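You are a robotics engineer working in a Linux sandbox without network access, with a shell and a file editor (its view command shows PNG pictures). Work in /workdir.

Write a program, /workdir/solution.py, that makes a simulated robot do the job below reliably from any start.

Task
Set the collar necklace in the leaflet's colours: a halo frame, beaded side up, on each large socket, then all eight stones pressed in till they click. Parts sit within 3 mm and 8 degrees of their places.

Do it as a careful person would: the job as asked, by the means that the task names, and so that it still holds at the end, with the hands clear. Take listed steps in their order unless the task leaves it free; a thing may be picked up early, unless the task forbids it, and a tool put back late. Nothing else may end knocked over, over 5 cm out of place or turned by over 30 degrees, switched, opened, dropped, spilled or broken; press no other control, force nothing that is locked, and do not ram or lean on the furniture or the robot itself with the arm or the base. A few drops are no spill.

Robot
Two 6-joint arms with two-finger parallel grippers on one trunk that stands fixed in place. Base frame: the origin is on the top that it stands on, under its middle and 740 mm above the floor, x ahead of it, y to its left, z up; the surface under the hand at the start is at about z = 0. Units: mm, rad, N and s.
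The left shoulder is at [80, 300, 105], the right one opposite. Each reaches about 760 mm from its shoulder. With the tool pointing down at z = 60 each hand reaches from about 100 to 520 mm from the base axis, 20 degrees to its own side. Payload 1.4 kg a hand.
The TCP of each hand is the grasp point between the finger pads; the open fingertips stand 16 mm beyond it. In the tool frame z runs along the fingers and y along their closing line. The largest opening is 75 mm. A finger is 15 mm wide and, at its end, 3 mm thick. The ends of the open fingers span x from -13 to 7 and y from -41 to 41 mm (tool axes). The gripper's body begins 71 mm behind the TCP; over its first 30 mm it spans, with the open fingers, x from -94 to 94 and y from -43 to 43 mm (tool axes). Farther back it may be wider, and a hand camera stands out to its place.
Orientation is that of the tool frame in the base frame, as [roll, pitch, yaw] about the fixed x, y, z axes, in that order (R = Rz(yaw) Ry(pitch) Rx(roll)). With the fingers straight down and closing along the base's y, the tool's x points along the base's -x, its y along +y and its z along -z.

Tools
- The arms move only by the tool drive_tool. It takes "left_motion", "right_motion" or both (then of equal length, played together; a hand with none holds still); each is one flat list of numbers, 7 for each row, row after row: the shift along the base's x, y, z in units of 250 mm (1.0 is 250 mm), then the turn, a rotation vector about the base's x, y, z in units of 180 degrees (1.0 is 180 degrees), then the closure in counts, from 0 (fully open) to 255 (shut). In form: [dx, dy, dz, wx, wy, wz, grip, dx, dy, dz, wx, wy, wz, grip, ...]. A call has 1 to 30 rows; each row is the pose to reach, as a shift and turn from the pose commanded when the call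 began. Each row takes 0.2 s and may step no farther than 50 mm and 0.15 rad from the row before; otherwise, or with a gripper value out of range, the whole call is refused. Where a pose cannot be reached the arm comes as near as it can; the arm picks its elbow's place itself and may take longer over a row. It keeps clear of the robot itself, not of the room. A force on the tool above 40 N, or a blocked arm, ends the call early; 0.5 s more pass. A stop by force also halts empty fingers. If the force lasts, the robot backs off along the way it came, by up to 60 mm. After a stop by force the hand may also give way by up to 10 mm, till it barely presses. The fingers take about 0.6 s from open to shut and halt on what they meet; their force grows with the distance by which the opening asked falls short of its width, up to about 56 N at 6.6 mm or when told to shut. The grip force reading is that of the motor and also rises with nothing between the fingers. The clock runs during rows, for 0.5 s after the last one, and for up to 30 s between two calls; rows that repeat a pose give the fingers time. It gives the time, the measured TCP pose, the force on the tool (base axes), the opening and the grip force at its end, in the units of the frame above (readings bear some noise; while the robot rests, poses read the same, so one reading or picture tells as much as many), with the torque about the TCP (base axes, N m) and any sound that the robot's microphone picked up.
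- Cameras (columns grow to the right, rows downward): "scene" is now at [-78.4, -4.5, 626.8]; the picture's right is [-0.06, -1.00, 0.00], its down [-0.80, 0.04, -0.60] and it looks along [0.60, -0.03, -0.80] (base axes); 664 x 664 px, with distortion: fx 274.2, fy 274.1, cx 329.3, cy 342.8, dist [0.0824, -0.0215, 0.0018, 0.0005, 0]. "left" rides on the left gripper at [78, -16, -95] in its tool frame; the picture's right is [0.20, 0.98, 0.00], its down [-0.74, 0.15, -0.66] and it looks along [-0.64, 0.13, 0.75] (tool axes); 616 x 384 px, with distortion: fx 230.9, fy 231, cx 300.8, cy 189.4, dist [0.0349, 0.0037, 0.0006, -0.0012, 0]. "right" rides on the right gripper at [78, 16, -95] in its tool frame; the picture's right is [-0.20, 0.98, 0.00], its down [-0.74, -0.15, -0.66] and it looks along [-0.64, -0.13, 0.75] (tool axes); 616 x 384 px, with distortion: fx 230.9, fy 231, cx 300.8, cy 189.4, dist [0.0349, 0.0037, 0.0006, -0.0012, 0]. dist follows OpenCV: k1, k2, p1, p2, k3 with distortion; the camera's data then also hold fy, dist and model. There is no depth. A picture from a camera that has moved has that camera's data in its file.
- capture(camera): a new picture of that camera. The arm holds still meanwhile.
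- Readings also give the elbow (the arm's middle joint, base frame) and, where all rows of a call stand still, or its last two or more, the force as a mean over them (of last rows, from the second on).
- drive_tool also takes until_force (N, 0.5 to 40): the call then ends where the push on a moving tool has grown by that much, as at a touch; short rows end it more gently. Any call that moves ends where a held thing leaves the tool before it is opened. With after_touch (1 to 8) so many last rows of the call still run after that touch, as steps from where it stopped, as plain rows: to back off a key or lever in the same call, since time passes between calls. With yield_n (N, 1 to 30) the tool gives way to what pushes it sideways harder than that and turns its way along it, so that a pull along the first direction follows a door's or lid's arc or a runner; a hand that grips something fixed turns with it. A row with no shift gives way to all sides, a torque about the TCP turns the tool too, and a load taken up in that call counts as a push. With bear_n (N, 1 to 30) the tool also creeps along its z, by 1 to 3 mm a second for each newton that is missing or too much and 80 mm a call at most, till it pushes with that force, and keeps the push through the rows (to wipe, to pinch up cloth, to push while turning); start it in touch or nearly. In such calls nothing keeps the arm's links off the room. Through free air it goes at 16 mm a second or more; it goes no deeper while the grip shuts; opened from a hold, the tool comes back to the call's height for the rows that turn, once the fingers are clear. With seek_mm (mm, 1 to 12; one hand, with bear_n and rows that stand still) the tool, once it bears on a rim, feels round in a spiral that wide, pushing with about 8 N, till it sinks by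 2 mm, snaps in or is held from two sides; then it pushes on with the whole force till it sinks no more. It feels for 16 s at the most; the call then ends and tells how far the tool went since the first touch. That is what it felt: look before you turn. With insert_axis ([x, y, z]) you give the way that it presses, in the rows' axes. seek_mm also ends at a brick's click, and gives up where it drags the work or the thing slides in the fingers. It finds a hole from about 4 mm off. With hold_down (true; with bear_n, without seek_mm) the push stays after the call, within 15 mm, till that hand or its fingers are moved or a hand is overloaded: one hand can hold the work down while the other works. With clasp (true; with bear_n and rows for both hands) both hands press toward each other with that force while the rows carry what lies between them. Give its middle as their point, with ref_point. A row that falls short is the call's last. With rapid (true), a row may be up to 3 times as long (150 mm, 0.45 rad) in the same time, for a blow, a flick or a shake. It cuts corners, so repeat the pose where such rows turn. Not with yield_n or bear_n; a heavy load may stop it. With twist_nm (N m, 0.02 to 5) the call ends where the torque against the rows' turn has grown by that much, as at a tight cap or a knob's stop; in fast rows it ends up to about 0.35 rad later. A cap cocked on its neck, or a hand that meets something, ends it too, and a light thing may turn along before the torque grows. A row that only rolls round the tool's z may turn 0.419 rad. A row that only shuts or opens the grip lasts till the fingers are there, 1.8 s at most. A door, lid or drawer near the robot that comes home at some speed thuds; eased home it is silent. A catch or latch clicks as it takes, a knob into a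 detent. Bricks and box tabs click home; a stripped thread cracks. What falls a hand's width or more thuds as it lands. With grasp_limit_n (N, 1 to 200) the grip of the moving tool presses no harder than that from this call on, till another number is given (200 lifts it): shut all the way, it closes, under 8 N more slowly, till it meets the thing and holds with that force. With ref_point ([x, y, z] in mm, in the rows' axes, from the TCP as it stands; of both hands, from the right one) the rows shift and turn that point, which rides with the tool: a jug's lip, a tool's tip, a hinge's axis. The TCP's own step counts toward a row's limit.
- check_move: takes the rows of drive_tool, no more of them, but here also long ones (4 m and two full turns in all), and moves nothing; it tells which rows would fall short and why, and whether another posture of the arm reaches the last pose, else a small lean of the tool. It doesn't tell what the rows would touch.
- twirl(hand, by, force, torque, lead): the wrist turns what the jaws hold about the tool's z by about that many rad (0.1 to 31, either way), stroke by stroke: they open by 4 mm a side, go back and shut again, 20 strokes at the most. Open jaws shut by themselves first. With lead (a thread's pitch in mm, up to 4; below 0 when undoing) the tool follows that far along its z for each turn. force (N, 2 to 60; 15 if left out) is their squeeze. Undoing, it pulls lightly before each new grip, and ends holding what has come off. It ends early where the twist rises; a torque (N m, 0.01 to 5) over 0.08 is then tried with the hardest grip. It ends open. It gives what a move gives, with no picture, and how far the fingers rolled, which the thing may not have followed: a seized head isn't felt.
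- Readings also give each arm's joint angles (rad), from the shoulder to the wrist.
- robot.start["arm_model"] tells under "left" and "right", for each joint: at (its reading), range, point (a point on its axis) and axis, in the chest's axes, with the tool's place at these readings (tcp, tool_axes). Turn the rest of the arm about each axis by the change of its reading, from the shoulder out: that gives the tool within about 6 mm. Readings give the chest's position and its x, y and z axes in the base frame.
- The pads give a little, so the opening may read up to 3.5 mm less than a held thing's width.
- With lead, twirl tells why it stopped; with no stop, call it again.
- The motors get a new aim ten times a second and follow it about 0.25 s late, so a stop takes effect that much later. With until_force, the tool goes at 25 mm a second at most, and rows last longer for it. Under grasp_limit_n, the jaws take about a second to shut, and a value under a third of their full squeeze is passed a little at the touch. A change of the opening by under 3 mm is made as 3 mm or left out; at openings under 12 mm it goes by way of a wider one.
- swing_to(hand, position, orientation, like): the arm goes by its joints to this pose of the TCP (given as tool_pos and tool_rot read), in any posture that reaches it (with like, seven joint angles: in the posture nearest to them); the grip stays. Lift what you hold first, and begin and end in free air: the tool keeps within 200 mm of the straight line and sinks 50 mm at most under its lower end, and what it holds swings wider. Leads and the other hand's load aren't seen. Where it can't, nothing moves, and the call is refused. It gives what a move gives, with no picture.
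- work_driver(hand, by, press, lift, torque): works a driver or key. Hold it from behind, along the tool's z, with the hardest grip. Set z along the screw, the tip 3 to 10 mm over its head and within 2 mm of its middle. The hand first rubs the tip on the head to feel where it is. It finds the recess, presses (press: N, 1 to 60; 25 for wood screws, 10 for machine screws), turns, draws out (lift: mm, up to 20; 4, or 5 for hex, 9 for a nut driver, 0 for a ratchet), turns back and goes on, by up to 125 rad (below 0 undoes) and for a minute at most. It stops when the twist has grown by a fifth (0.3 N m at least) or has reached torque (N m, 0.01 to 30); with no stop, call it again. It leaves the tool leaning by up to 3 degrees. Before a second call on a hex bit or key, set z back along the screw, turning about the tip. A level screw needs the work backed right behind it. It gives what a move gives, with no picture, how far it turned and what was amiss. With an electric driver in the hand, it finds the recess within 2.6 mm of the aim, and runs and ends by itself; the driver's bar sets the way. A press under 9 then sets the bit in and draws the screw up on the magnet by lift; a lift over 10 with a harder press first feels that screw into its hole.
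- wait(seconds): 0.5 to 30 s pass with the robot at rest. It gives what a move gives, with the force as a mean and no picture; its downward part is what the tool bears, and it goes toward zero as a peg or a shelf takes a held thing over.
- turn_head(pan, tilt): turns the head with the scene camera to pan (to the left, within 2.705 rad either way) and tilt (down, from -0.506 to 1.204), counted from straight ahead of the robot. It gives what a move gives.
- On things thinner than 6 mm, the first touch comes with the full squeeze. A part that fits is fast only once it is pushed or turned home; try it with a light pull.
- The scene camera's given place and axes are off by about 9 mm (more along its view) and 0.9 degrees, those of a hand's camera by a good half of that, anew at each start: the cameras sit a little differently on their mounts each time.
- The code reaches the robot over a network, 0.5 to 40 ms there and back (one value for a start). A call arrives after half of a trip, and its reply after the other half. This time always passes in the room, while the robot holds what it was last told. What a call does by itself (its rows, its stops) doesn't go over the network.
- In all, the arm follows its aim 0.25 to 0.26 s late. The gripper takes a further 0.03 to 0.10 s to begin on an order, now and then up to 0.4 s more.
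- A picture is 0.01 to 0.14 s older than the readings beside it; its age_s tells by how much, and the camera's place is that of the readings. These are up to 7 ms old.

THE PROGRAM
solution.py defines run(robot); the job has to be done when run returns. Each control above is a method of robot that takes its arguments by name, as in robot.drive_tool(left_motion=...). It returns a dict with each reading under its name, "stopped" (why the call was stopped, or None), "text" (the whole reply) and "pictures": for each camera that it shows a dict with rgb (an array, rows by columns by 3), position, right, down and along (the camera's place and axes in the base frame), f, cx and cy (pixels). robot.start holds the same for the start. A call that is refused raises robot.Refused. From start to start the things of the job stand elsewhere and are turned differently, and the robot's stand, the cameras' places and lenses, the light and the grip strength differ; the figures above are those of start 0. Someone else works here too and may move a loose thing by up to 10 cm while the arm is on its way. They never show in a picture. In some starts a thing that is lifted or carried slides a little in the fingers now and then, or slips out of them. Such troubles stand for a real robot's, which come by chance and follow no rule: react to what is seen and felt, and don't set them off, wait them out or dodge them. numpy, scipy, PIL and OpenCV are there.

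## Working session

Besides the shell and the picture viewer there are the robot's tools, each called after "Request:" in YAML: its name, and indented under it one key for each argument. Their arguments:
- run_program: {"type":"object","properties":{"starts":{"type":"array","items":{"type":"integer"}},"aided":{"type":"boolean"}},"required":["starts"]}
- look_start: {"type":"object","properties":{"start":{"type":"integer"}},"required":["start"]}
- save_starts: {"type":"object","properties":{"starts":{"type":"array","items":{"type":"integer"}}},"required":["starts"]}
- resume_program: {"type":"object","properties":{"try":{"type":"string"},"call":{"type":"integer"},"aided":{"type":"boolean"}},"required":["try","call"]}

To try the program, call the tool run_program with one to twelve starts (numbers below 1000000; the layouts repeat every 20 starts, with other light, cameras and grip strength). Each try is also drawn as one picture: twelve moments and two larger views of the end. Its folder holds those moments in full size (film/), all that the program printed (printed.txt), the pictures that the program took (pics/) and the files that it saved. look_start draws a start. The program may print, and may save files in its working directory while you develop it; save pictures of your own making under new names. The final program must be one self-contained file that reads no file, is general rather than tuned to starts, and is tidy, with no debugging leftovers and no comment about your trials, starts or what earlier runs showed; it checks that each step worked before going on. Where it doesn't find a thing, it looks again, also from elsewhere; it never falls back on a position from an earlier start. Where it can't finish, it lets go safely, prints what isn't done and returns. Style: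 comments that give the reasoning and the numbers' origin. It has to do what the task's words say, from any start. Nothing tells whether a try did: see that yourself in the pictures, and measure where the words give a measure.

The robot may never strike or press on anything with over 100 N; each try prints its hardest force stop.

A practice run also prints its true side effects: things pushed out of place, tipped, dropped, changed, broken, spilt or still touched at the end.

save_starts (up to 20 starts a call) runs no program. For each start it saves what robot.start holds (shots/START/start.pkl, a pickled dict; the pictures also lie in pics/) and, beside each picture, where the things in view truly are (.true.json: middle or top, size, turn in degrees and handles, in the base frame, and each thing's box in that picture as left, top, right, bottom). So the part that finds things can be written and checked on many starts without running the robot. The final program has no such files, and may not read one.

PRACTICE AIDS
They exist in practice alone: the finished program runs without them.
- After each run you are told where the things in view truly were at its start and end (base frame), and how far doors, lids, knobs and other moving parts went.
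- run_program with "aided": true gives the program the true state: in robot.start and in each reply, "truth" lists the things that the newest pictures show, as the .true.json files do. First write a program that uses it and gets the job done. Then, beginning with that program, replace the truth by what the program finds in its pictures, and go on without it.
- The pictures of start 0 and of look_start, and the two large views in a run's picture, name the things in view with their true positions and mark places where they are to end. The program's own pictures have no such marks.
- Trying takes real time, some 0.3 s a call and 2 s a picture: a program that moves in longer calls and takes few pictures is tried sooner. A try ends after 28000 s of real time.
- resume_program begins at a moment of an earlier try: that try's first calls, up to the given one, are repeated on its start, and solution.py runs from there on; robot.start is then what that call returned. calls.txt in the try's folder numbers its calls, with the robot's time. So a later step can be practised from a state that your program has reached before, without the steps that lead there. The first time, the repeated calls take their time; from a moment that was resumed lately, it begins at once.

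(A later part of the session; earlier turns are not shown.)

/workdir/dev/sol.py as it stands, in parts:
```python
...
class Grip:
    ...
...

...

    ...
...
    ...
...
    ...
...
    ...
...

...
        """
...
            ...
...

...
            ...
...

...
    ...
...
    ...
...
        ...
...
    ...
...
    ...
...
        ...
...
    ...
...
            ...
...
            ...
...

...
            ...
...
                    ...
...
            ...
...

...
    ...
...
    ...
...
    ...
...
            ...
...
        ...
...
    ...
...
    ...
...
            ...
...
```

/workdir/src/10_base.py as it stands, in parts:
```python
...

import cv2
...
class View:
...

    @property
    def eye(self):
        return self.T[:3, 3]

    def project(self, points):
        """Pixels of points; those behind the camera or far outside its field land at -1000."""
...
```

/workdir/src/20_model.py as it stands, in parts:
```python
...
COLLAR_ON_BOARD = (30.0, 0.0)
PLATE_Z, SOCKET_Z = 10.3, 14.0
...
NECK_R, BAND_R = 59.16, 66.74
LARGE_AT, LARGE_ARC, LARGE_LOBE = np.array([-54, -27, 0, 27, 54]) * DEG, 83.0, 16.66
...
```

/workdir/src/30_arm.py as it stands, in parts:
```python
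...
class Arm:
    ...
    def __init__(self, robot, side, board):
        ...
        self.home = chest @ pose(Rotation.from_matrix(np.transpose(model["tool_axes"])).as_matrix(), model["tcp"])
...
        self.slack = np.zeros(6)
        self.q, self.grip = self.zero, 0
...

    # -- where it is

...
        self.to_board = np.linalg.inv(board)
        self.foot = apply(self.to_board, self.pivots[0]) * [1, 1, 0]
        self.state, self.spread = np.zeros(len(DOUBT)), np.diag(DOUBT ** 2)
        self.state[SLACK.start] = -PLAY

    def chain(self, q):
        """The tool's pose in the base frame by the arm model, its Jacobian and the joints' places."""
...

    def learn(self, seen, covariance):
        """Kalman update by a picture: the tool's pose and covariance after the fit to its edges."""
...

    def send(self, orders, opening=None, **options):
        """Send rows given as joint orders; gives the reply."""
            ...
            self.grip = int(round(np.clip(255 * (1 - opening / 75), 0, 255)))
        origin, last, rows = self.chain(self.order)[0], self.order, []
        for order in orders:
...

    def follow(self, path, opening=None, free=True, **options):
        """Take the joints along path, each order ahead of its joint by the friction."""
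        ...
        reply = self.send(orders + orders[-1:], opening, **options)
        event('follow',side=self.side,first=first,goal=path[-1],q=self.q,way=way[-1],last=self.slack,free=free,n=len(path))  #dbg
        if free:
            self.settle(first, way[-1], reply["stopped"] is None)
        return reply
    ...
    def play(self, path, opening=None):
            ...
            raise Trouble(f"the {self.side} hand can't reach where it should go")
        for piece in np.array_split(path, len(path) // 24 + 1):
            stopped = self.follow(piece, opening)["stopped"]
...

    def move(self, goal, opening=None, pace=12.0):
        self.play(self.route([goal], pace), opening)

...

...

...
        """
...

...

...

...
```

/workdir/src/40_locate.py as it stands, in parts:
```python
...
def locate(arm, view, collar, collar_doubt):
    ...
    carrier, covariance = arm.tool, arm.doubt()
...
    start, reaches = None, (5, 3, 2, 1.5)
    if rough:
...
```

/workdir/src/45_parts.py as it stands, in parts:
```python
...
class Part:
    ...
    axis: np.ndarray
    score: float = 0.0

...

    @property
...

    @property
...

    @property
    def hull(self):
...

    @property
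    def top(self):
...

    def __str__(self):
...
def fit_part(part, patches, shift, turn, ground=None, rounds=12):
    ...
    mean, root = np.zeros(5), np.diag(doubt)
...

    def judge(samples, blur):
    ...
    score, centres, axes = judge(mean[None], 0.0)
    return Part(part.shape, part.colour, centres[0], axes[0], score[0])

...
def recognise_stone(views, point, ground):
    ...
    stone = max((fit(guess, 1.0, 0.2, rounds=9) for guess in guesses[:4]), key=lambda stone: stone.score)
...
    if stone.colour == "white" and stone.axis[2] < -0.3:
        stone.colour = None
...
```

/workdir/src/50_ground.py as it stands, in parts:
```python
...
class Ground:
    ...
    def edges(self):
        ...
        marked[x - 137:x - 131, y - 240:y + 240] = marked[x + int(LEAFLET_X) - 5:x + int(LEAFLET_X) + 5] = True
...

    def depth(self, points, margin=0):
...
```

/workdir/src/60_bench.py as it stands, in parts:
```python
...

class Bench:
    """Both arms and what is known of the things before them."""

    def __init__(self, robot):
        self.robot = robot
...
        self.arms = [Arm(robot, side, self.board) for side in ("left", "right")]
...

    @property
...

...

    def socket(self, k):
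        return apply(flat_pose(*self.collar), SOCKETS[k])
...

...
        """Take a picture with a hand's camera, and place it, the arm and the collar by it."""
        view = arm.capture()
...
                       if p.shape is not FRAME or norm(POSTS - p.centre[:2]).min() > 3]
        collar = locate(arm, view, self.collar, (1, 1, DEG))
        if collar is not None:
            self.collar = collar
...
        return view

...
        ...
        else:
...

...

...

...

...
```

```bash
cd /workdir; python3 - <<'E'
p='src/10_base.py';s=open(p).read()
s=s.replace("from dataclasses import dataclass, field\n","from collections import Counter\nfrom copy import copy\nfrom dataclasses import dataclass, replace\n")
open(p,'w').write(s)

p='src/30_arm.py';s=open(p).read()
s=s.replace('''        self.to_board = np.linalg.inv(board)
        self.foot = apply(self.to_board, self.pivots[0]) * [1, 1, 0]

        self.state, self.spread = np.zeros(len(DOUBT)), np.diag(DOUBT ** 2)
        self.state[SLACK.start] = -PLAY
''','''        self.forget(board)
''')
s=s.replace('''    # -- where it is

''','''    # -- where it is

    def forget(self, board):
        """Begin to learn afresh, with the board at that pose in the base frame."""
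        self.to_board = np.linalg.inv(board)
        self.foot = apply(self.to_board, self.pivots[0]) * [1, 1, 0]
        self.state, self.spread = np.zeros(len(DOUBT)), np.diag(DOUBT ** 2)
        self.state[SLACK.start] = -PLAY

''')
s=s.replace('''    def move(self, goal, opening=None, pace=12.0):
        self.play(self.route([goal], pace), opening)
''','''    def move(self, goal, opening=None, pace=12.0):
        self.play(self.route([goal], pace), opening)

    def levers(self, point):
        """How a point of the tool moves with each joint (mm per rad, a column for each)."""
        T, _, J = self.true(self.q)
        return J[:3] + np.cross(J[3:].T, apply(T, point) - T[:3, 3]).T

    def trim(self, point, miss):
        """Shift a point of the tool by a few mm at most.

        Every joint that moves sticks and slips by some 0.3 degrees, so only base, shoulder and
        wrist pitch are used, and only those that have something to do. The steps add up on the
        orders till a stuck joint breaks loose.
        """
        levers, step = self.levers(point), np.zeros(6)
        step[[0, 1, 3]] = np.linalg.solve(levers[:, [0, 1, 3]], miss)
        step *= 0.8 * (np.abs(step) * norm(levers.T) > [0.25, 0.4, 0, 0.25, 0, 0])
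        way = np.sign(step)
        order = self.order + step + way * np.maximum(0.5 * FRICTION - (self.order - self.q) * way, 0)
        self.send([np.clip(order, self.q - FRICTION - 1.5 * DEG, self.q + FRICTION + 1.5 * DEG)] * 2)

    def lower(self, point, depth):
        """Let the tool sink by the shoulder alone. What stops it is pushed by some 0.7 N for each mm left."""
        order, end = self.order.copy(), self.q[1] + FRICTION[1] - depth / self.levers(point)[2, 1]
        orders = [np.r_[order[0], shoulder, order[2:]] for shoulder in np.linspace(order[1], end, 5)[1:]]
        self.send(orders + orders[-1:])

    def press(self, point, q, force):
        """Push straight down at a point of the tool that came to rest at the readings q."""
        order = q - self.levers(point)[2] * force / STIFFNESS + [0, FRICTION[1], 0, 0, 0, 0]
        return self.send([(self.order + order) / 2, order, order])

    def grasp(self, opening):
        """Work the fingers and give them time to arrive."""
        return self.send([self.order] * 4, opening)
''')
open(p,'w').write(s)

p='src/45_parts.py';s=open(p).read()
s=s.replace('''    score: float = 0.0
    views: list = field(default_factory=list)
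''','''    score: float = 0.0

    def moved(self, T):
        return replace(self, centre=apply(T, self.centre), axis=T[:3, :3] @ self.axis)

    @property
    def middle(self):
        """The middle of the rim, where the fingers take it."""
        return self.centre - self.shape.rim / 2 * self.axis

    @property
    def foot(self):
        return self.centre - self.shape.foot * self.axis

    @property
    def hull(self):
        return self.centre + self.shape.hull() @ np.r_[np.linalg.svd(self.axis[None])[2][1:], [self.axis]]
''')
s=s.replace('''        tilt = tilt_of(self.axis)
        shape, cos, sin = self.shape, np.cos(tilt), np.sin(tilt)
        return self.centre[2] + max(shape.dome * cos, -shape.foot * cos, shape.radius * sin + max(-shape.rim * cos, 0))
''','''        return self.hull[:, 2].max()
''')
s=s.replace("    hull = part.shape.hull() @ np.r_[across, [part.axis]]\n","    hull = part.hull - part.centre\n")
s=s.replace("axes[0], score[0], part.views)","axes[0], score[0])").replace(", views=views)",")")
s=s.replace('''    if stone.colour == "white" and stone.axis[2] < -0.3:''','''    if stone.colour not in STONES:
        # A white dome and a stone's silver back are grey and light, unlike the mat, the table and the robot.
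        body = np.concatenate([p.colours(ring_points(stone, (1, 2.5, 4), -1.0)) for p in patches])
        pale = ((norm(chroma(body)) < 0.3) & (body.mean(1) > 50)).sum() / max(len(body), 1)
        note('pale',pale,np.median(body,0))  #dbg
        stone.score -= max(0.7 - pale, 0)
    if stone.colour == "white" and stone.axis[2] < -0.3:''')
open(p,'w').write(s)

p='src/50_ground.py';s=open(p).read()
s=s.replace('''        return np.c_[np.argwhere(marked) + self.LOW, self.z[marked]]
''','''        top, foot = (way(self.z, np.ones((3, 3)))[marked] for way in (cv2.dilate, cv2.erode))
        return np.concatenate([np.c_[np.argwhere(marked) + self.LOW, z] for z in (top, (top + foot) / 2, foot)])
''')
open(p,'w').write(s)

p='src/60_bench.py';s=open(p).read()
a=s.index('class Bench');b=s.index('    def socket')
s=s[:a]+'''class Bench:
    """Both arms and what is known of the things before them."""

    def __init__(self, robot):
        self.robot = robot
        # Till the board is found, take it to lie straight ahead; that does for parking the arms.
        self.board, self.collar = flat_pose(320, 0, 0), np.r_[COLLAR_ON_BOARD, 0]
        self.arms = [Arm(robot, side, self.board) for side in ("left", "right")]
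        self.out = list(self.arms)          # the arms that aren't parked
        self.loose = []                     # the parts that are still to be set
        self.frames, self.stones = {}, {}   # the colours that are set, by socket
        self.held = None                    # the part in a hand, in that tool's frame
        self.setbacks = 0
        self.rng = np.random.default_rng(0)

    @property
    def parts(self):
        """All parts that lie or sit somewhere."""
        return (self.loose + [self.seated(k, FRAME, colour) for k, colour in self.frames.items()]
                + [self.seated(k, LARGE if k < 5 else MINI, colour) for k, colour in self.stones.items()])

    def seated(self, k, shape, colour):
        foot = PLATE_Z if shape is FRAME else SOCKET_Z - CLICK_DEPTH
        return Part(shape, colour, np.r_[self.socket(k)[:2], foot + shape.foot], UP)

'''+s[b:]
a=s.index('    def look(');b=s.index('    def strain')
s=s[:a]+'''    def look(self, arm):
        """Take a picture with a hand's camera, and place it, the arm and the collar by it."""
        view = arm.capture()
        for other in self.arms:
            other.hide(view, 2 if other is arm else 5)
        parts = self.parts + ([self.held.moved(arm.tool)] if self.held else [])
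        view.hidden = [(p.middle, p.shape.radius + (0 if p.shape is FRAME else 1.5)) for p in parts
                       if p.shape is not FRAME or norm(POSTS - p.centre[:2]).min() > 3]
        collar = locate(arm, view, self.collar, (1, 1, DEG))
        if collar is not None:
            self.collar = collar
        event('view',T=view.T,side=arm.side,mount=arm.mount,opening=arm.opening,collar=self.collar,placed=view.placed,tag=getattr(self,'tag',''),held=self.held and vars(self.held)|{'shape':self.held.shape.name})  #dbg
        return view

    def overview(self):
        """Park the arms and find board and collar with the head's camera; gives its view."""
        for arm in list(self.out):
            self.park(arm)
        pan, tilt = self.robot.start["head pan, tilt"]
        for turn in ((0, 0), (0.12, 0), (-0.12, 0.05), (0, -0.12)):
            if any(turn):
                self.robot.turn_head(pan=pan + turn[0], tilt=min(tilt + turn[1], 1.2))
            found = find_board(self.robot.capture(camera="scene")["pictures"]["scene"])
            if found:
                break
        else:
            raise Trouble("the head's camera doesn't show the board with the collar")
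        board, view, collar = found
        shift = gap(board, self.board)
        if norm(shift[:3]) + 300 * abs(shift[5]) > 10:
            self.board, self.loose = board, []
            for arm in self.arms:
                arm.forget(board)
        if norm((collar - self.collar) * [1, 1, 100]) > 3:
            self.collar = collar
        for arm in self.arms:
            arm.hide(view, 5)
        return view

'''+s[b:]
s=s.replace('''    @staticmethod
    def cheapest(options, extra):
        """Of (cost, option) pairs, the cheapest once extra(option), which is slow, is added."""
        best = np.inf, None
''','''    def cheapest(self, options, extra):
        """Of (cost, option) pairs, the cheapest once extra(option), which is slow, is added.

        After setbacks the costs are shaken a little, so that what failed isn't tried just so again.
        """
        best = np.inf, None
        options = [(cost + 0.3 * min(self.setbacks, 4) * self.rng.random(), option) for cost, option in options]
''')
s=s.replace('''        self.working = arm
        self.travel(arm, goal)
        self.working = None

    def travel(self, arm, goal, opening=None, pace=30.0):
        """Lift the hand, take it round whatever is in the way, and let it down to goal."""
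        if self.working not in (None, arm):
            self.park(self.working)
        self.working = arm
        ground''','''        self.sweep(arm, goal)
        self.out.remove(arm)

    def travel(self, arm, goal, opening=None):
        """Bring a hand to goal. Only one arm at a time is out over the board."""
        for other in list(self.out):
            if other is not arm:
                self.park(other)
        self.out = [arm]
        self.sweep(arm, goal, opening)

    def sweep(self, arm, goal, opening=None, pace=30.0):
        """Lift the hand, take it round whatever is in the way, and let it down to goal."""
        ground''')
s=s.replace('''                depth = max(ground.depth(apply(arm.true(q)[0], np.r_[BODY, [TIP]]), 8) for q in path)
''','''                points = np.array([apply(arm.true(q)[0], np.r_[BODY, [TIP]]) for q in path])
                depth = max(min(ground.depth(points, 8), 3), ground.depth(points, 3))
''')
s=s.replace('''                        # The board's middle in view places the picture best.
                        cost += 0.4 * (1 + heading(yaw)[:2] @ unit(point[:2] - self.collar[:2])) * min(
                            norm(point[:2] - self.collar[:2]) / 150, 1)
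                        options.append((cost + abs(lean) / (50 * DEG) + 0.6 * (arm is not self.working), (arm, T)))
        return self.cheapest(options, lambda o: ground.crowding(o[1], 0, 0) + self.strain(*o))[1]
''','''                        cost += self.blindness(point, yaw) + abs(lean) / (50 * DEG) + 0.6 * (arm not in self.out)
                        options.append((cost, (arm, T)))
        return self.cheapest(options, lambda o: ground.crowding(o[1], 0, 20) + self.strain(*o))[1]

    def blindness(self, point, yaw):
        """The cost of looking from point away from the collar, whose edges place a picture best."""
        away = point[:2] - self.collar[:2]
        return 0.5 * (1 + heading(yaw)[:2] @ unit(away)) * min(norm(away) / 150, 1)

    def views_of(self, point, count, height=CARRY_Z, arms=None, earlier=()):
        """Up to count new views of point, each from another side."""
        views = []
        for _ in range(count):
            found = self.viewpoint(point, arms or self.arms, height, [*earlier, *views])
            if found:
                self.travel(*found, opening=20)
                views.append(self.look(found[0]))
        return views
''')
open(p,'w').write(s)

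p='src/20_model.py';s=open(p).read()
s=s.replace('''PLATE_Z, SOCKET_Z = 10.3, 14.0
''','''PLATE_Z, SOCKET_Z = 10.3, 14.0
CLICK_DEPTH = 4.1                              # of a stud's tip under its socket's top, once home
''')
open(p,'w').write(s)
E
cat > src/70_stock.py <<'E'


# ------------------------------------------------------------- taking stock

KIT = Counter({FRAME: 5, LARGE: 5, MINI: 3})


def grid_points(xs, ys):
    return np.array([(x, y, 10.0) for x in xs for y in ys])


class Stock(Bench):
    """Finding the parts."""

    @property
    def missing(self):
        return KIT - Counter(part.shape for part in self.parts)

    def survey(self, points):
        """Views from close above that show each point's surroundings twice."""
        views = []
        for arm in sorted(self.arms, key=lambda arm: arm not in self.out):
            mine = [p for p in points if min(self.arms, key=lambda a: norm(a.foot - p)) is arm]
            if mine and arm.untaught:
                # The arm's readings are still centimetres off; the collar is the landmark to begin on.
                views += self.views_of(self.socket(2), 2, 65, [arm])
                if arm.untaught:
                    continue
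            while mine:
                point = mine.pop(int(np.argmin(norm(np.array(mine) - arm.tool[:3, 3]))))
                around = point + 25 * heading(np.arange(4) * np.pi / 2)
                earlier = [v for v in views if v.placed and norm(v.eye - point) < 235 and v.sees(around).all()]
                if len(earlier) < 2:
                    views += self.views_of(point, 1, 55, [arm], earlier)
        return views

    def inspect(self, part):
        """Measure a part afresh from three sides; None if there is none at its place."""
        self.tag = 'close'  #dbg
        views, ground = self.views_of(part.middle, 3), self.ground(without=part)
        if part.shape is FRAME:
            return recognise_frame(views, part.centre, ground)
        stone = recognise_stone(views, part.middle, ground)
        note('inspect',part,part.centre,'->',stone and (str(stone),stone.centre,round(tilt_of(stone.axis)/DEG),round(float(stone.score),2)))  #dbg
        return stone if stone and stone.score > 0.2 and self.vacant(stone, part) else None

    def vacant(self, part, without=None):
        """Whether a newly found part is neither a known one nor one of the board's white rings."""
        taken = [(p.middle, p.shape.radius) for p in self.parts
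                 if p is not without and (p.shape is FRAME) == (part.shape is FRAME)]
        if part.shape is not FRAME and part.colour not in STONES:
            taken += [((x, y, HOLDER_Z - 3), r) for x, y, r, _ in HOLDERS] + [((*p, POST_Z - 3), POST_R) for p in POSTS]
        return all(norm(part.middle - middle) > radius for middle, radius in taken)

    def search(self, views, low, high):
        """Recognise anew all loose parts between the corners low and high."""
        old = [p for p in self.loose if (p.centre[:2] > low).all() and (p.centre[:2] < high).all()]
        self.loose = [p for p in self.loose if p not in old]
        ground = self.ground()
        likely = [p.centre for p in old if p.shape is FRAME] + [np.r_[post, POST_Z - 0.6] for post in POSTS]
        likely += [self.seated(k, FRAME, None).centre for k in range(5)]
        for point in likely + [point for _, point in hints(views, ground, low, high)[0][:12]]:
            if self.missing[FRAME] and self.vacant(Part(FRAME, None, point, UP)):
                frame = recognise_frame(views, point, ground)
                if frame and norm(POSTS - frame.centre[:2]).min() > 3:
                    frame = self.inspect(frame)
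                if frame and self.vacant(frame):
                    self.loose.append(frame)

        ground, doubtful = self.ground(), []
        likely = [p.middle for p in old if p.shape is not FRAME]
        for point in likely + [point for _, point in hints(views, ground, low, high)[1][:20]]:
            if any(norm(point[:2] - p.middle[:2]) < p.shape.radius + 2 for p in self.parts + doubtful):
                continue
            stone = recognise_stone(views, point, ground)
            if stone and stone.score > 0.12 and self.vacant(stone):
                close = [v for v in best_views(views, point) if norm(v.eye - point) < 250]
                note('candidate',stone,stone.centre,tilt_of(stone.axis)/DEG,stone.score,len(close))  #dbg
                if stone.colour in STONES and stone.score > 0.3 and len(close) > 1:
                    self.loose.append(stone)
                else:
                    # Few and far views fit anything, so their score says less.
                    stone.score *= (2 + len(close)) / 6
                    doubtful.append(stone)
        for stone in sorted(doubtful, key=lambda stone: -stone.score)[:8]:
            if self.missing[LARGE] or self.missing[MINI]:
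                stone = self.inspect(stone)
                if stone and self.missing[stone.shape]:
                    self.loose.append(stone)
        note('stock',*[f'{p}{p.centre.round()}{tilt_of(p.axis)/DEG:.0f}' for p in self.loose])  #dbg

    def take_stock(self, near=None):
        """Look for what is missing: round near, then on the board, then wherever a hand reaches."""
        self.tag = 'survey'  #dbg
        if near is not None:
            views = self.survey(near * [1, 1, 0] + grid_points((-60, 60), (-60, 60)))
            self.search(views + self.views_of(near, 1, 55), near[:2] - 115, near[:2] + 115)
        areas = grid_points((-190, -80, 30, 130), range(-240, 241, 120)), \
            grid_points(range(-300, 141, 110), range(-360, 361, 90))
        for points in areas:
            if self.missing:
                self.tag = 'survey'  #dbg
                scene = self.overview()
                views = self.survey(points[self.ground().open(points)])
                self.search([scene] + views, np.array([-400, -430]), np.array([LEAFLET_X, 430]))

    def pattern(self):
        """The leaflet's colours for frames and stones, once they agree with the parts at hand."""
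        panel, ground = apply(LEAFLET, PANEL), self.ground()
        options = [(back / 40 + abs(yaw) / 30 + 0.5 * (arm not in self.out),
                    (arm, placed(down(yaw * DEG, lean * DEG), np.r_[panel[:2], 55] - back * heading(yaw * DEG))))
                   for arm in self.arms for back in (115, 145, 175, 205) for yaw in range(-30, 31, 15)
                   for lean in (-22, -30)]
        colours = None
        for _ in range(4):
            chosen = self.cheapest(options, lambda o: ground.crowding(o[1], 75, 75) + self.strain(*o))[1]
            if chosen is None:
                break
            options = [(cost, o) for cost, o in options if norm(o[1][:3, 3] - chosen[1][:3, 3]) > 20]
            self.travel(*chosen, opening=75)
            self.tag = 'leaflet'  #dbg
            colours = read_leaflet(self.look(chosen[0])) or colours
            if colours and not Counter(p.colour for p in self.parts if p.colour) - Counter(sum(colours, [])):
                break
        if colours is None:
            raise Trouble("the leaflet can't be read")
        return colours
E
cat > src/80_hands.py <<'E'


# ----------------------------------------------------------- picking and placing

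MAX_LEAN = 42 * DEG        # beyond it the gripper's body comes down on the table
CLEARANCE = 9.0            # by which the fingers open wider than a part


@dataclass
class Grip:
    arm: Arm
    R: np.ndarray          # the tool's axes
    point: np.ndarray      # where in the tool's frame the part's middle is to be


def pitch_of(axis, yaw):
    """How far an axis leans towards yaw."""
    return np.arctan2(axis @ heading(yaw), axis[2])


def righted(R, axis):
    """R turned the shortest way till axis, given in its frame, points up."""
    turn = np.cross(R @ axis, UP)
    return rot(unit(turn) * tilt_of(R @ axis)) @ R


class Hands(Stock):
    """Taking parts up and setting them down."""

    def room_cost(self, ground, arm, T, shape):
        yaw = np.arctan2(-T[0, 1], T[1, 1])
        cost = ground.crowding(T, 2 * shape.radius, 2 * shape.radius + CLEARANCE) + self.blindness(T[:3, 3], yaw)
        return cost if np.isinf(cost) else cost + self.strain(arm, T) + self.strain(arm, raised(T, CARRY_Z)) / 10

    def grip_at(self, ground, part, arm, yaw, lean):
        """A grip on a part's rim, and what it loses by keeping the fingertips off the ground."""
        # The tips reach 0.9 mm past the middle of a rim that is in line with them, and so stay clear
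        # of a frame under the stone; a rim that lies across them needs more. A leaning hand takes
        # the part nearer to its low corner.
        bite = 1.3 if part.shape is FRAME else 0.9 + 1.3 * abs(np.sin(pitch_of(part.axis, yaw) - lean))
        R, point = down(yaw, lean), TIP - [2.5 * np.sin(lean), 0, bite]
        width = 2 * part.shape.radius
        fingers = apply(placed(R, part.middle, point), finger_cloud(width, width + CLEARANCE))
        lift = max((ground.support(fingers) - fingers[:, 2]).max() + 0.2, 0)
        return Grip(arm, R, point + lift * R[2] * -1), 2 * lift if lift < bite + 0.3 else np.inf

    def plan_grip(self, part, extra):
        """The best grip on a part, given extra(arm, yaw, lean) as the cost of what is to follow."""
        ground, options = self.ground(without=part), []
        for yaw in np.r_[YAWS, np.arctan2(part.axis[1], part.axis[0]) + [0, np.pi]]:
            # The pads turn a part square to them only if it is nearly so.
            askew = abs(np.arcsin(part.axis @ heading(yaw + np.pi / 2)))
            for lean in np.array([0, -10, 10, -20, 20, -30, 30, -36, 36, -42, 42]) * DEG if askew < 30 * DEG else []:
                for arm in self.arms:
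                    cost = (askew / (9 * DEG)) ** 2 + abs(lean) / (20 * DEG) + 0.3 * (arm not in self.out)
                    options.append((cost + extra(arm, yaw, lean), (arm, yaw, lean)))

        def room(option):
            grip, cost = self.grip_at(ground, part, *option)
            return cost + self.room_cost(ground, grip.arm, placed(grip.R, part.middle, grip.point), part.shape)

        cost, option = self.cheapest(options, room)
        note('grip',part,cost,option and (option[0].side,round(option[1]/DEG),round(option[2]/DEG)))  #dbg
        return cost, option and self.grip_at(ground, part, *option)[0]

    def plan_seat(self, arm, held, k):
        """The cost and the tool's axes with which arm best sets a held part on socket k."""
        ground, goal = self.ground(), self.seated(k, held.shape, held.colour).centre
        options = [(0.0, righted(down(yaw), held.axis)) for yaw in YAWS]
        return self.cheapest(options, lambda R: self.room_cost(ground, arm, placed(R, goal, held.centre), held.shape))

    def steer(self, arm, point, target, tolerance):
        """Bring a point of the tool to target(), checking by the camera.

        The tolerance is along the camera's heading, along the closing line and in height. Each
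        trim lands about 0.7 mm at random, so it takes some tries, and the later ones may be less good.
        """
        seen = False
        for tries in range(24):
            T = arm.tool
            miss, side = target() - apply(T, point), unit(T[:3, 1] * [1, 1, 0])
            off = norm(np.array([np.cross(side, UP), side, UP]) @ miss / tolerance)
            if off < 1.2 + max(tries - 8, 0) / 10:
                if seen:
                    note('steer',tries,miss)  #dbg
                    return
                self.look(arm)
                seen = True
                continue
            if norm(miss) > 5:
                arm.move(pose(T[:3, :3], T[:3, 3] + miss), pace=6)
            else:
                arm.trim(point, miss)
            seen = False
        raise Trouble(f"the {arm.side} hand stays {norm(miss):.1f} mm off its aim")

    def sight(self, arm, part, doubt):
        """Find a part again in a new picture, where errors of the hand's place cancel."""
        view = self.look(arm)
        found = fit_part(part, [Patch(view, part.middle)], (doubt, doubt, 0), 0, rounds=8)
        note('sight',found.centre-part.centre,found.score,part.score)  #dbg
        if found.score < 0.05 or norm(found.centre - part.centre) > 2.5 * doubt:
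            self.loose.remove(part)
            raise Trouble(f"the {part} isn't where it was")
        part.centre = found.centre

    def feel(self, arm):
        """Check that the part is still between the fingers. The pads give by up to 3.5 mm."""
        if not -4.5 < arm.opening - 2 * self.held.shape.radius < 1.0:
            raise Trouble(f"the fingers are {arm.opening:.1f} mm apart, which doesn't fit the {self.held}")

    def gauge(self, arm, doubt):
        """Measure the held part's place between the fingers."""
        self.feel(arm)
        view = copy(self.look(arm))
        view.T = arm.mount
        patch = Patch(view, self.held.middle)
        found = fit_part(self.held, [patch], doubt, 0, rounds=9)
        free = fit_part(found, [patch], (1, 0.5, 1), 0.2)  #dbg
        note('gauge',found.centre,found.centre-self.held.centre,found.score,'w',arm.opening,'free',free.centre-found.centre,np.cross(found.axis,free.axis)/DEG,free.score)  #dbg
        self.held = found

    def pick(self, part, grip):
        arm, opening = grip.arm, 2 * part.shape.radius + CLEARANCE
        self.tag = 'pick'  #dbg
        over = part.top + 5 - apply(placed(grip.R, part.middle, grip.point), finger_cloud(0, 0))[:, 2].min()
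        self.travel(arm, placed(grip.R, part.middle + (over + 3) * UP, grip.point), opening)
        self.sight(arm, part, 2.0)
        self.steer(arm, grip.point, lambda: part.middle + over * UP, (1.5, 1.2, 3))
        arm.move(placed(grip.R, part.middle + 2.5 * UP, grip.point), pace=5)
        self.sight(arm, part, 1.0)
        # A stone on its stud tips if one finger reaches it much before the other.
        self.steer(arm, grip.point, lambda: part.middle, (1.5, 0.8 if part.shape is FRAME else 0.5, 0.5))
        held = part.moved(np.linalg.inv(arm.tool))
        arm.grasp(0)
        self.loose.remove(part)
        axis = unit(held.axis * [1, 0, 1])
        self.held = replace(held, axis=axis, centre=held.middle * [1, 0, 1] + axis * part.shape.rim / 2)
        self.gauge(arm, (1.5, 0.4, 0))
        arm.move(raised(arm.tool, CARRY_Z), pace=6)
        self.gauge(arm, (1.5, 0.4, 0))

    def let_go(self, arm):
        """Take the push off, open the fingers and draw them up. Gives the part as it was left."""
        arm.send([arm.q + np.clip(arm.order - arm.q, -FRICTION / 2, FRICTION / 2)] * 2)
        part, self.held = self.held.moved(arm.tool), None
        arm.grasp(2 * part.shape.radius + CLEARANCE)
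        arm.move(raised(arm.tool, CARRY_Z), pace=5)
        return part

    def set_down(self, arm, k):
        """Stand the held part on a free spot of the mat, handy for socket k; as upright as the hand can lean."""
        ground, held = self.ground(), self.held
        self.tag = 'down'  #dbg
        fitter = min(self.arms, key=lambda a: norm(a.foot - self.socket(k)))
        spots = grid_points(range(-120, 111, 10), range(-220, 221, 10)) * [1, 1, 0] + BOARD_Z * UP
        spots = spots[ground.height(spots, int(held.shape.radius) + 12) <= BOARD_Z]
        spots = spots[norm(spots[:, None] - apply(flat_pose(*self.collar), SOCKETS)).min(1) > 45]
        costs = (sum(np.maximum(np.abs(norm(spots - a.foot) - 300) - 50, 0) / 40 for a in (arm, fitter))
                 + norm(spots - self.socket(2)) / 200 + 0.5 * (ground.height(spots, 32) > BOARD_Z))
        needed = -pitch_of(down(0) @ held.axis, 0)
        options = []
        for cost, spot in sorted(zip(costs, spots), key=lambda pair: pair[0])[:60:5]:
            for lean in {np.clip(needed, -most, most) for most in (MAX_LEAN, 36 * DEG, 25 * DEG, 0)}:
                for yaw in YAWS[::2]:
                    R = righted(down(yaw, lean), held.axis) if lean == needed else down(yaw, lean)
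                    lowest = held.foot if lean == needed else held.hull[np.argmin(held.hull @ R[2])]
                    options.append((cost + abs(lean - needed) / (4 * DEG), (R, spot, lowest)))
        cost, option = self.cheapest(options, lambda o: self.room_cost(ground, arm, placed(*o), held.shape))
        if option is None:
            raise Trouble(f"there is no room to set the {held} down")
        R, spot, lowest = option
        note('down',spot,cost,needed/DEG,tilt_of(R@held.axis)/DEG)  #dbg
        self.travel(arm, placed(R, spot + 8 * UP, lowest))
        self.gauge(arm, (1.5, 0.4, 0))
        self.steer(arm, lowest, lambda: spot + 2 * UP, (4, 4, 1.2))
        arm.lower(lowest, 5)
        self.look(arm)
        note('touch',apply(arm.tool,lowest)-spot)  #dbg
        self.loose.append(self.let_go(arm))

    def aim(self, arm, k, foot, offset, tolerance):
        """Hold foot just over socket k, where the shoulder's arc will take it down to the socket's middle."""
        arc = arm.levers(foot)[:, 1]
        self.steer(arm, foot, lambda: self.socket(k) + offset + 1.5 * UP + 3 * arc / arc[2] * [1, 1, 0], tolerance)

    def carry(self, arm, k):
        R = self.plan_seat(arm, self.held, k)[1]
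        if R is None:
            raise Trouble(f"the {arm.side} hand has no room at socket {k + 1}")
        self.tag = 'seat'  #dbg
        self.travel(arm, placed(R, self.socket(k) + 12 * UP, self.held.foot))
        self.gauge(arm, (1.5, 0.4, 0))

    def seat_frame(self, arm, k):
        """Lay the held frame over socket k; its hole leaves 1.8 mm all round."""
        self.carry(arm, k)
        for _ in range(4):
            foot = self.held.foot
            self.aim(arm, k, foot, 0, (0.6, 0.6, 1.0))
            arm.lower(foot, 9)
            self.gauge(arm, (1, 0.4, 0))
            place = apply(arm.tool, self.held.foot) - self.socket(k)
            note('frame down',k,place)  #dbg
            if place[2] < PLATE_Z - SOCKET_Z + 1.8 and norm(place[:2]) < 2.5:
                self.frames[k] = self.let_go(arm).colour
                return
            arm.move(placed(arm.tool[:3, :3], self.socket(k) + 4 * UP, foot), pace=4)
        raise Trouble(f"the {self.held} doesn't go down over socket {k + 1}")

    def press_stone(self, arm, k):
        """Set the held stone's stud into the funnel of socket k and press till it clicks."""
        self.carry(arm, k)
        ahead = unit(-arm.tool[:3, 0] * [1, 1, 0])
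        for offset in (0, 0, 1, -1, 0, 2, -2):
            foot = self.held.foot
            self.aim(arm, k, foot, offset * ahead, (0.5, 0.5, 1.0))
            arm.lower(foot, 8)
            self.gauge(arm, (1, 0.4, 0))
            place = apply(arm.tool, self.held.foot) - self.socket(k)
            note('stud down',k,offset,place)  #dbg
            # On the socket's rim the stud stops 0.7 mm under its top, in the funnel 2.6 mm.
            if place[2] < -1.6 and norm(place[:2]) < 2.5:
                rest = arm.q
                for force in (12, 18, 24, 30):
                    heard = arm.press(foot, rest, force).get("heard")
                    note('press',force,heard,apply(arm.tool,self.held.foot)-self.socket(k),arm.reply[arm.side+'_contact_force'],arm.reply['stopped'])  #dbg
                    if heard and "snap" in str(heard):
                        arm.send([arm.q] * 2)
                        self.stones[k] = self.let_go(arm).colour
                        return
                arm.send([arm.q] * 2)
            arm.move(placed(arm.tool[:3, :3], self.socket(k) + 4 * UP, foot), pace=4)
        raise Trouble(f"the {self.held} doesn't click into socket {k + 1}")
E
cat > src/90_job.py <<'E'


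# ------------------------------------------------------------------- the job

class Job(Hands):

    def __init__(self, robot):
        super().__init__(robot)
        self.colours = None       # of the frames and of the stones, from the leaflet
        self.last_seen = None     # the place of the part that is being worked on

    def in_the_way(self, stone):
        """Whether a stone lies where a frame that isn't yet set, or the fingers round it, must go."""
        return any(norm((stone.centre - self.socket(k))[:2]) < stone.shape.radius + (22 if k < 5 else 12)
                   for k in range(8) if k not in (self.frames if k < 5 else self.stones))

    def next_task(self):
        """The part to take next and its socket, which is None if it is only to be moved or turned over."""
        for part in self.loose:
            if part.shape is not FRAME and (part.colour is None or self.in_the_way(part)):
                return part, None
        frames, stones = self.colours
        wanted = [(k, colour) for k, colour in enumerate(frames) if k not in self.frames]
        wanted += [(k, colour) for k, colour in enumerate(stones)
                   if k not in self.stones and (k >= 5 or k in self.frames)]
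        # Parts of one colour go to their sockets without crossing over.
        costs = np.array([[norm(p.centre - self.socket(k)) ** 2 + 1e7 * (p.colour != colour) for p in self.loose]
                          for k, colour in wanted]).reshape(len(wanted), len(self.loose))
        for row, column in zip(*linear_sum_assignment(costs)):
            if costs[row, column] < 1e7:
                return self.loose[column], wanted[row][0]
        return None, None

    def handle(self, part, k):
        """Take a part one step on: to its socket if one grip does it, else upright to a handy spot."""
        self.last_seen = part.centre
        if part.shape is not FRAME or norm(POSTS - part.centre[:2]).min() > 3:
            found = self.inspect(part)
            self.loose.remove(part)
            if found is None:
                raise Trouble(f"the {part} isn't where it was")
            self.loose.append(found)
            if found.colour != part.colour:
                return
            part = found
        note('== handle',part,part.centre,tilt_of(part.axis)/DEG,'->',k)  #dbg
        if k is not None and tilt_of(part.axis) < 8 * DEG:
            seats = {}

            def seating(arm, yaw, lean):
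                if abs(lean) > (11 if part.shape is FRAME else 21) * DEG:
                    return np.inf
                if (arm, lean) not in seats:
                    axis = down(0, lean)[2]
                    held = replace(part, axis=axis, centre=TIP - [0, 0, 1] + axis * part.shape.rim / 2)
                    seats[arm, lean] = self.plan_seat(arm, held, k)[0]
                return seats[arm, lean]

            cost, grip = self.plan_grip(part, seating)
            if cost < 9:
                self.pick(part, grip)
                (self.seat_frame if part.shape is FRAME else self.press_stone)(grip.arm, k)
                return

        def righting(arm, yaw, lean):
            left = abs((pitch_of(part.axis, yaw) - lean + np.pi) % (2 * np.pi) - np.pi)
            return left / (30 * DEG) + (3 + (left - MAX_LEAN) / (5 * DEG) if left > MAX_LEAN else 0)

        grip = self.plan_grip(part, righting)[1]
        if grip is None:
            raise Trouble(f"no hand can get at the {part}")
        self.pick(part, grip)
        self.set_down(grip.arm, 2 if k is None else k)

    def recover(self):
        """Free the hand: set down what it still holds, or else open it just a little, and lift it."""
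        for arm in self.out:
            arm.send([arm.q] * 2)
            if self.held:
                self.last_seen = apply(arm.tool, self.held.centre)
                try:
                    self.feel(arm)
                    self.set_down(arm, 2)
                except Trouble:
                    if self.held:
                        self.let_go(arm)

    def work(self):
        self.take_stock()
        self.colours = self.pattern()
        note(self.colours)  #dbg
        for _ in range(70):
            try:
                if self.missing:
                    self.take_stock(self.last_seen)
                part, k = self.next_task()
                if part is None:
                    break
                self.handle(part, k)
            except Trouble as trouble:
                print(f"Setback: {trouble}.")
                note('!! ',trouble)  #dbg
                self.setbacks += 1
                self.recover()
                if self.setbacks > 8:
                    break
        for arm in list(self.out):
            self.park(arm)
        print(self.frames, self.stones)


def run(robot):
    Job(robot).work()
E
python3 - <<'E'
p='/workdir/src/30_arm.py';s=open(p).read()
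s=s.replace('''    def learn(self''','''    @property
    def untaught(self):
        return np.trace(self.doubt()[:3, :3]) > 6 ** 2

    def learn(self''')
open(p,'w').write(s)
p='/workdir/src/40_locate.py';s=open(p).read()
s=s.replace("    rough = np.sqrt(np.trace(covariance[:3, :3])) > 6\n","    rough = arm.untaught\n")
open(p,'w').write(s)
E
python3 dev/build.py dev; python3 -c "
import pickle;s=pickle.load(open('/workdir/shots/0/start.pkl','rb'));print(list(s))"; grep -n "score(" src/45_parts.py
```

```text
['stopped', 'text', 'time_s', 'left_tool_pos', 'left_tool_rot', 'left_contact_force', 'left_wrist_torque', 'left_grip_width', 'left_gripper_force', 'left_joint angles', 'left_elbow', 'right_tool_pos', 'right_tool_rot', 'right_contact_force', 'right_wrist_torque', 'right_grip_width', 'right_gripper_force', 'right_joint angles', 'right_elbow', 'chest position', 'chest axes', 'head pan, tilt', 'pictures', 'arm_model']
175:    def score(self, shape, colour, centres, axes, blur=0.0):
210:        score = sum(w * patch.score(part.shape, colour, centres, axes, blur) for w, patch in zip(weights, patches))
```

```bash
cd /workdir; sed -i 's/point + lift \* R\[2\] \* -1/point - lift * R[2]/' src/80_hands.py; python3 dev/build.py dev
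```

```text
(no output)
```

Request:
run_program:
  starts: [7]
  aided: true

```text
start 7: the program ran to its end; ended at 163 s after 74 calls; force stops 0; side effects: none; picture: runs/014_start7/film.png
truly, at the start (base frame, mm): gold halo frame middle [337.0, 133.0, 17.0], turned -90.0 degrees; black halo frame middle [337.0, 189.0, 17.0], turned -90.0 degrees; gold halo frame middle [337.0, -193.0, 17.0], turned -90.0 degrees; black halo frame middle [337.0, -137.0, 17.0], turned -90.0 degrees; gold halo frame middle [281.0, 189.0, 17.0], turned -90.0 degrees; teal snap stone middle [444.0, 22.0, 15.0], turned 51.0 degrees; pink snap stone middle [431.0, 117.0, 15.0], turned 57.0 degrees; purple snap stone middle [348.0, -65.0, 17.0], turned 49.0 degrees; pink snap stone middle [249.0, -68.0, 15.0], turned 131.0 degrees; teal snap stone middle [187.0, -17.0, 15.0], turned 64.0 degrees; white mini snap middle [189.0, 195.0, 14.0], turned 14.0 degrees; red mini snap middle [175.0, -68.0, 18.0], turned -178.0 degrees; white mini snap middle [415.0, -205.0, 14.0], turned -136.0 degrees; necklace project board middle [317.0, -2.0, 9.0], turned -90.0 degrees; collar necklace middle [313.0, -2.0, 11.0], turned -90.0 degrees; necklace leaflet middle [587.0, -2.0, 133.0], turned -90.0 degrees
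truly, at the end (base frame, mm): gold halo frame middle [337.0, 133.0, 17.0], turned -90.0 degrees; black halo frame middle [337.0, 189.0, 17.0], turned -90.0 degrees; gold halo frame middle [337.0, -193.0, 17.0], turned -90.0 degrees; black halo frame middle [337.0, -137.0, 17.0], turned -90.0 degrees; gold halo frame middle [281.0, 189.0, 17.0], turned -90.0 degrees; teal snap stone middle [444.0, 22.0, 15.0], turned 51.0 degrees; pink snap stone middle [431.0, 117.0, 15.0], turned 57.0 degrees; purple snap stone middle [348.0, -65.0, 17.0], turned 49.0 degrees; pink snap stone middle [249.0, -68.0, 15.0], turned 131.0 degrees; teal snap stone middle [187.0, -17.0, 15.0], turned 64.0 degrees; white mini snap middle [208.0, 105.0, 13.0], turned 15.0 degrees; red mini snap middle [175.0, -68.0, 18.0], turned -178.0 degrees; white mini snap middle [415.0, -205.0, 14.0], turned -136.0 degrees; collar necklace middle [313.0, -2.0, 11.0], turned -90.0 degrees; necklace project board middle [317.0, -2.0, 9.0], turned -90.0 degrees
  self.sweep(arm, goal, opening)
    ~~~~~~~~~~^^^^^^^^^^^^^^^^^^^^
  File "solution.py", line 1372, in sweep
    arm.play(best[1] if best[0] < 6 else None, opening)
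    ~~~~~~~~^^^^^^^^^^^^^^^^^^^^^^^^^^^^^^^^^^^^^^^^^^^
  File "solution.py", line 563, in play
    stopped = self.follow(piece, opening)["stopped"]
              ~~~~~~~~~~~^^^^^^^^^^^^^^^^
  File "solution.py", line 510, in follow
    reply = self.send(orders + orders[-1:], opening, **options)
  File "solution.py", line 496, in send
    reply = self.robot.drive_tool(**{self.side + "_motion": rows}, **options)
  File "solution.py", line 1893, in f
    r=getattr(s._r,n)(**k);c=dict(r)
           ~~~~~~~~~~~~^^
Refused: motion must be a list of 7 to 210 entries

calls 73 real s 80 cpu 30
```

```bash
cd /workdir; python3 - <<'E'
p='src/30_arm.py';s=open(p).read()
a=s.index("        origin, last, rows = self.chain(self.order)");b=s.index("    def follow(")
s=s[:a]+'''        steps = [self.order]
        for order in orders:
            # A row may span 50 mm and 0.15 rad; a longer one is cut up.
            stride = gap(self.chain(order)[0], self.chain(steps[-1])[0])
            count = int(max(norm(stride[:3]) / 42, norm(stride[3:]) / 0.13)) + 1
            steps += list(np.linspace(steps[-1], order, count + 1)[1:])
        for first in range(1, len(steps), 30):
            origin, rows = self.chain(self.order)[0], []
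            for step in steps[first:first + 30]:
                twist = gap(self.chain(step)[0], origin)
                rows += [*map(float, twist[:3] / 250), *map(float, twist[3:] / np.pi), self.grip]
            self.read(self.robot.drive_tool(**{self.side + "_motion": rows}))
            self.order = step
            if self.reply["stopped"]:
                break
        return self.reply

'''+s[b:]
s=s.replace("def send(self, orders, opening=None, **options):","def send(self, orders, opening=None):")
s=s.replace("def follow(self, path, opening=None, free=True, **options):","def follow(self, path, opening=None):")
s=s.replace("opening, **options)","opening)").replace("free=free,","free=True,")
s=s.replace('''        if free:
            self.settle(first, way[-1], reply["stopped"] is None)''','''        self.settle(first, way[-1], reply["stopped"] is None)''')
a=s.index("        for piece in np.array_split");b=s.index("    def move(")
s=s[:a]+'''        stopped = self.follow(path, opening)["stopped"]
        if stopped:
            raise Trouble(f"the {self.side} hand was stopped: {stopped}")

'''+s[b:]
open(p,'w').write(s)
E
python3 dev/build.py dev; grep -v '^ \|^\[.*pale' runs/014_start7/notes.txt | cut -c1-220 | tail -42
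```

```text
[32] travel right [143.97  13.97  55.  ] depth -42.77 0
[34] travel right [ 130.   -220.25   55.  ] depth -43.66 0
[36] travel right [  39.88 -222.9    55.  ] depth -47.00 0
[38] travel right [ -62.9  -230.12   55.  ] depth -47.00 0
[40] travel right [-180.12 -102.9    55.  ] depth -41.41 0
[42] travel right [-180.12   17.1    55.  ] depth -49.27 0
[44] frame? [ 20.14 135.07  17.47] 0.49 0.78 [ 0.29 -1.  ]
[44] frame? [ 20.12 191.18  17.87] 0.50 0.64 [ 0.05 -0.  ]
[44] frame? [-36.08 190.94  17.54] 0.46 0.80 [ 0.29 -0.99]
[44] frame? [  20.13 -135.     17.71] 0.47 0.47 [-0.04  0.06]
[44] frame? [  20.23 -191.04   17.6 ] 0.48 0.62 [ 0.19 -0.93]
[44] candidate pink large stone [-68.08 -65.9   16.9 ] 0.00 1.11 4
[44] candidate teal large stone [-130.22  -14.87   16.9 ] 0.00 0.79 3
[44] candidate teal large stone [127.02  23.62  16.9 ] 0.00 0.59 1
[44] candidate pink large stone [114.23 119.25  16.9 ] 0.00 0.83 3
[44] candidate purple large stone [ 30.32 -62.98  19.2 ] 0.00 0.65 4
[44] candidate red mini stone [-142.16  -66.06   20.75] 0.00 0.69 4
[44] candidate white mini stone [-399.28   39.05    7.26] 87.29 0.32 0
[44] candidate overturned large stone [-396.35  -30.62    9.78] 93.46 0.56 0
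[44] candidate white mini stone [  98.37 -203.21   16.75] 0.00 0.57 2
[44] candidate white mini stone [-128.2   197.38   16.75] 0.00 0.45 2
[44] candidate overturned mini stone [-119.12  341.58    2.89] 161.11 0.41 0
[44] candidate overturned large stone [-387.71   58.8     5.26] 162.94 0.32 0
[44] travel right [ 101.51 -191.52   38.  ] depth -23.08 0
[46] travel right [ 110.06 -206.34   38.  ] depth -29.96 0
[48] travel right [  95.24 -191.52   38.  ] depth -28.71 0
[51] inspect white mini stone [  98.37 -203.21   16.75] -> ('white mini stone', array([  98.14, -203.02,   16.75]), 0, 0.5)
[51] travel right [ -71.55 -327.17  125.  ] depth -20.02 0
[53] travel left [-119.64  188.83   38.  ] depth -30.05 1
[56] travel left [-119.64  205.94   38.  ] depth -29.74 0
[58] travel left [-128.2   185.28   38.  ] depth -27.95 1
[61] inspect white mini stone [-128.2   197.38   16.75] -> ('white mini stone', array([-125.11,  198.07,   13.97]), 103, -0.49)
[61] travel left [127.02  11.52  38.  ] depth -24.44 0
[64] travel left [137.5   17.57  38.  ] depth -24.75 0
[66] travel left [130.15  35.31  38.  ] depth -21.19 0
[69] inspect teal large stone [127.02  23.62  16.9 ] -> ('teal large stone', array([127.16,  23.96,  16.9 ]), 0, 0.56)
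[69] travel left [-78.36 342.79 125.  ] depth -19.55 0
[70] travel right [-367.46 -139.18   38.  ] depth -10.48 2
[73] travel right [-367.46 -139.18   38.  ] depth -4.71 1
[73] Traceback (most recent call last):
Refused: motion must be a list of 7 to 210 entries
```

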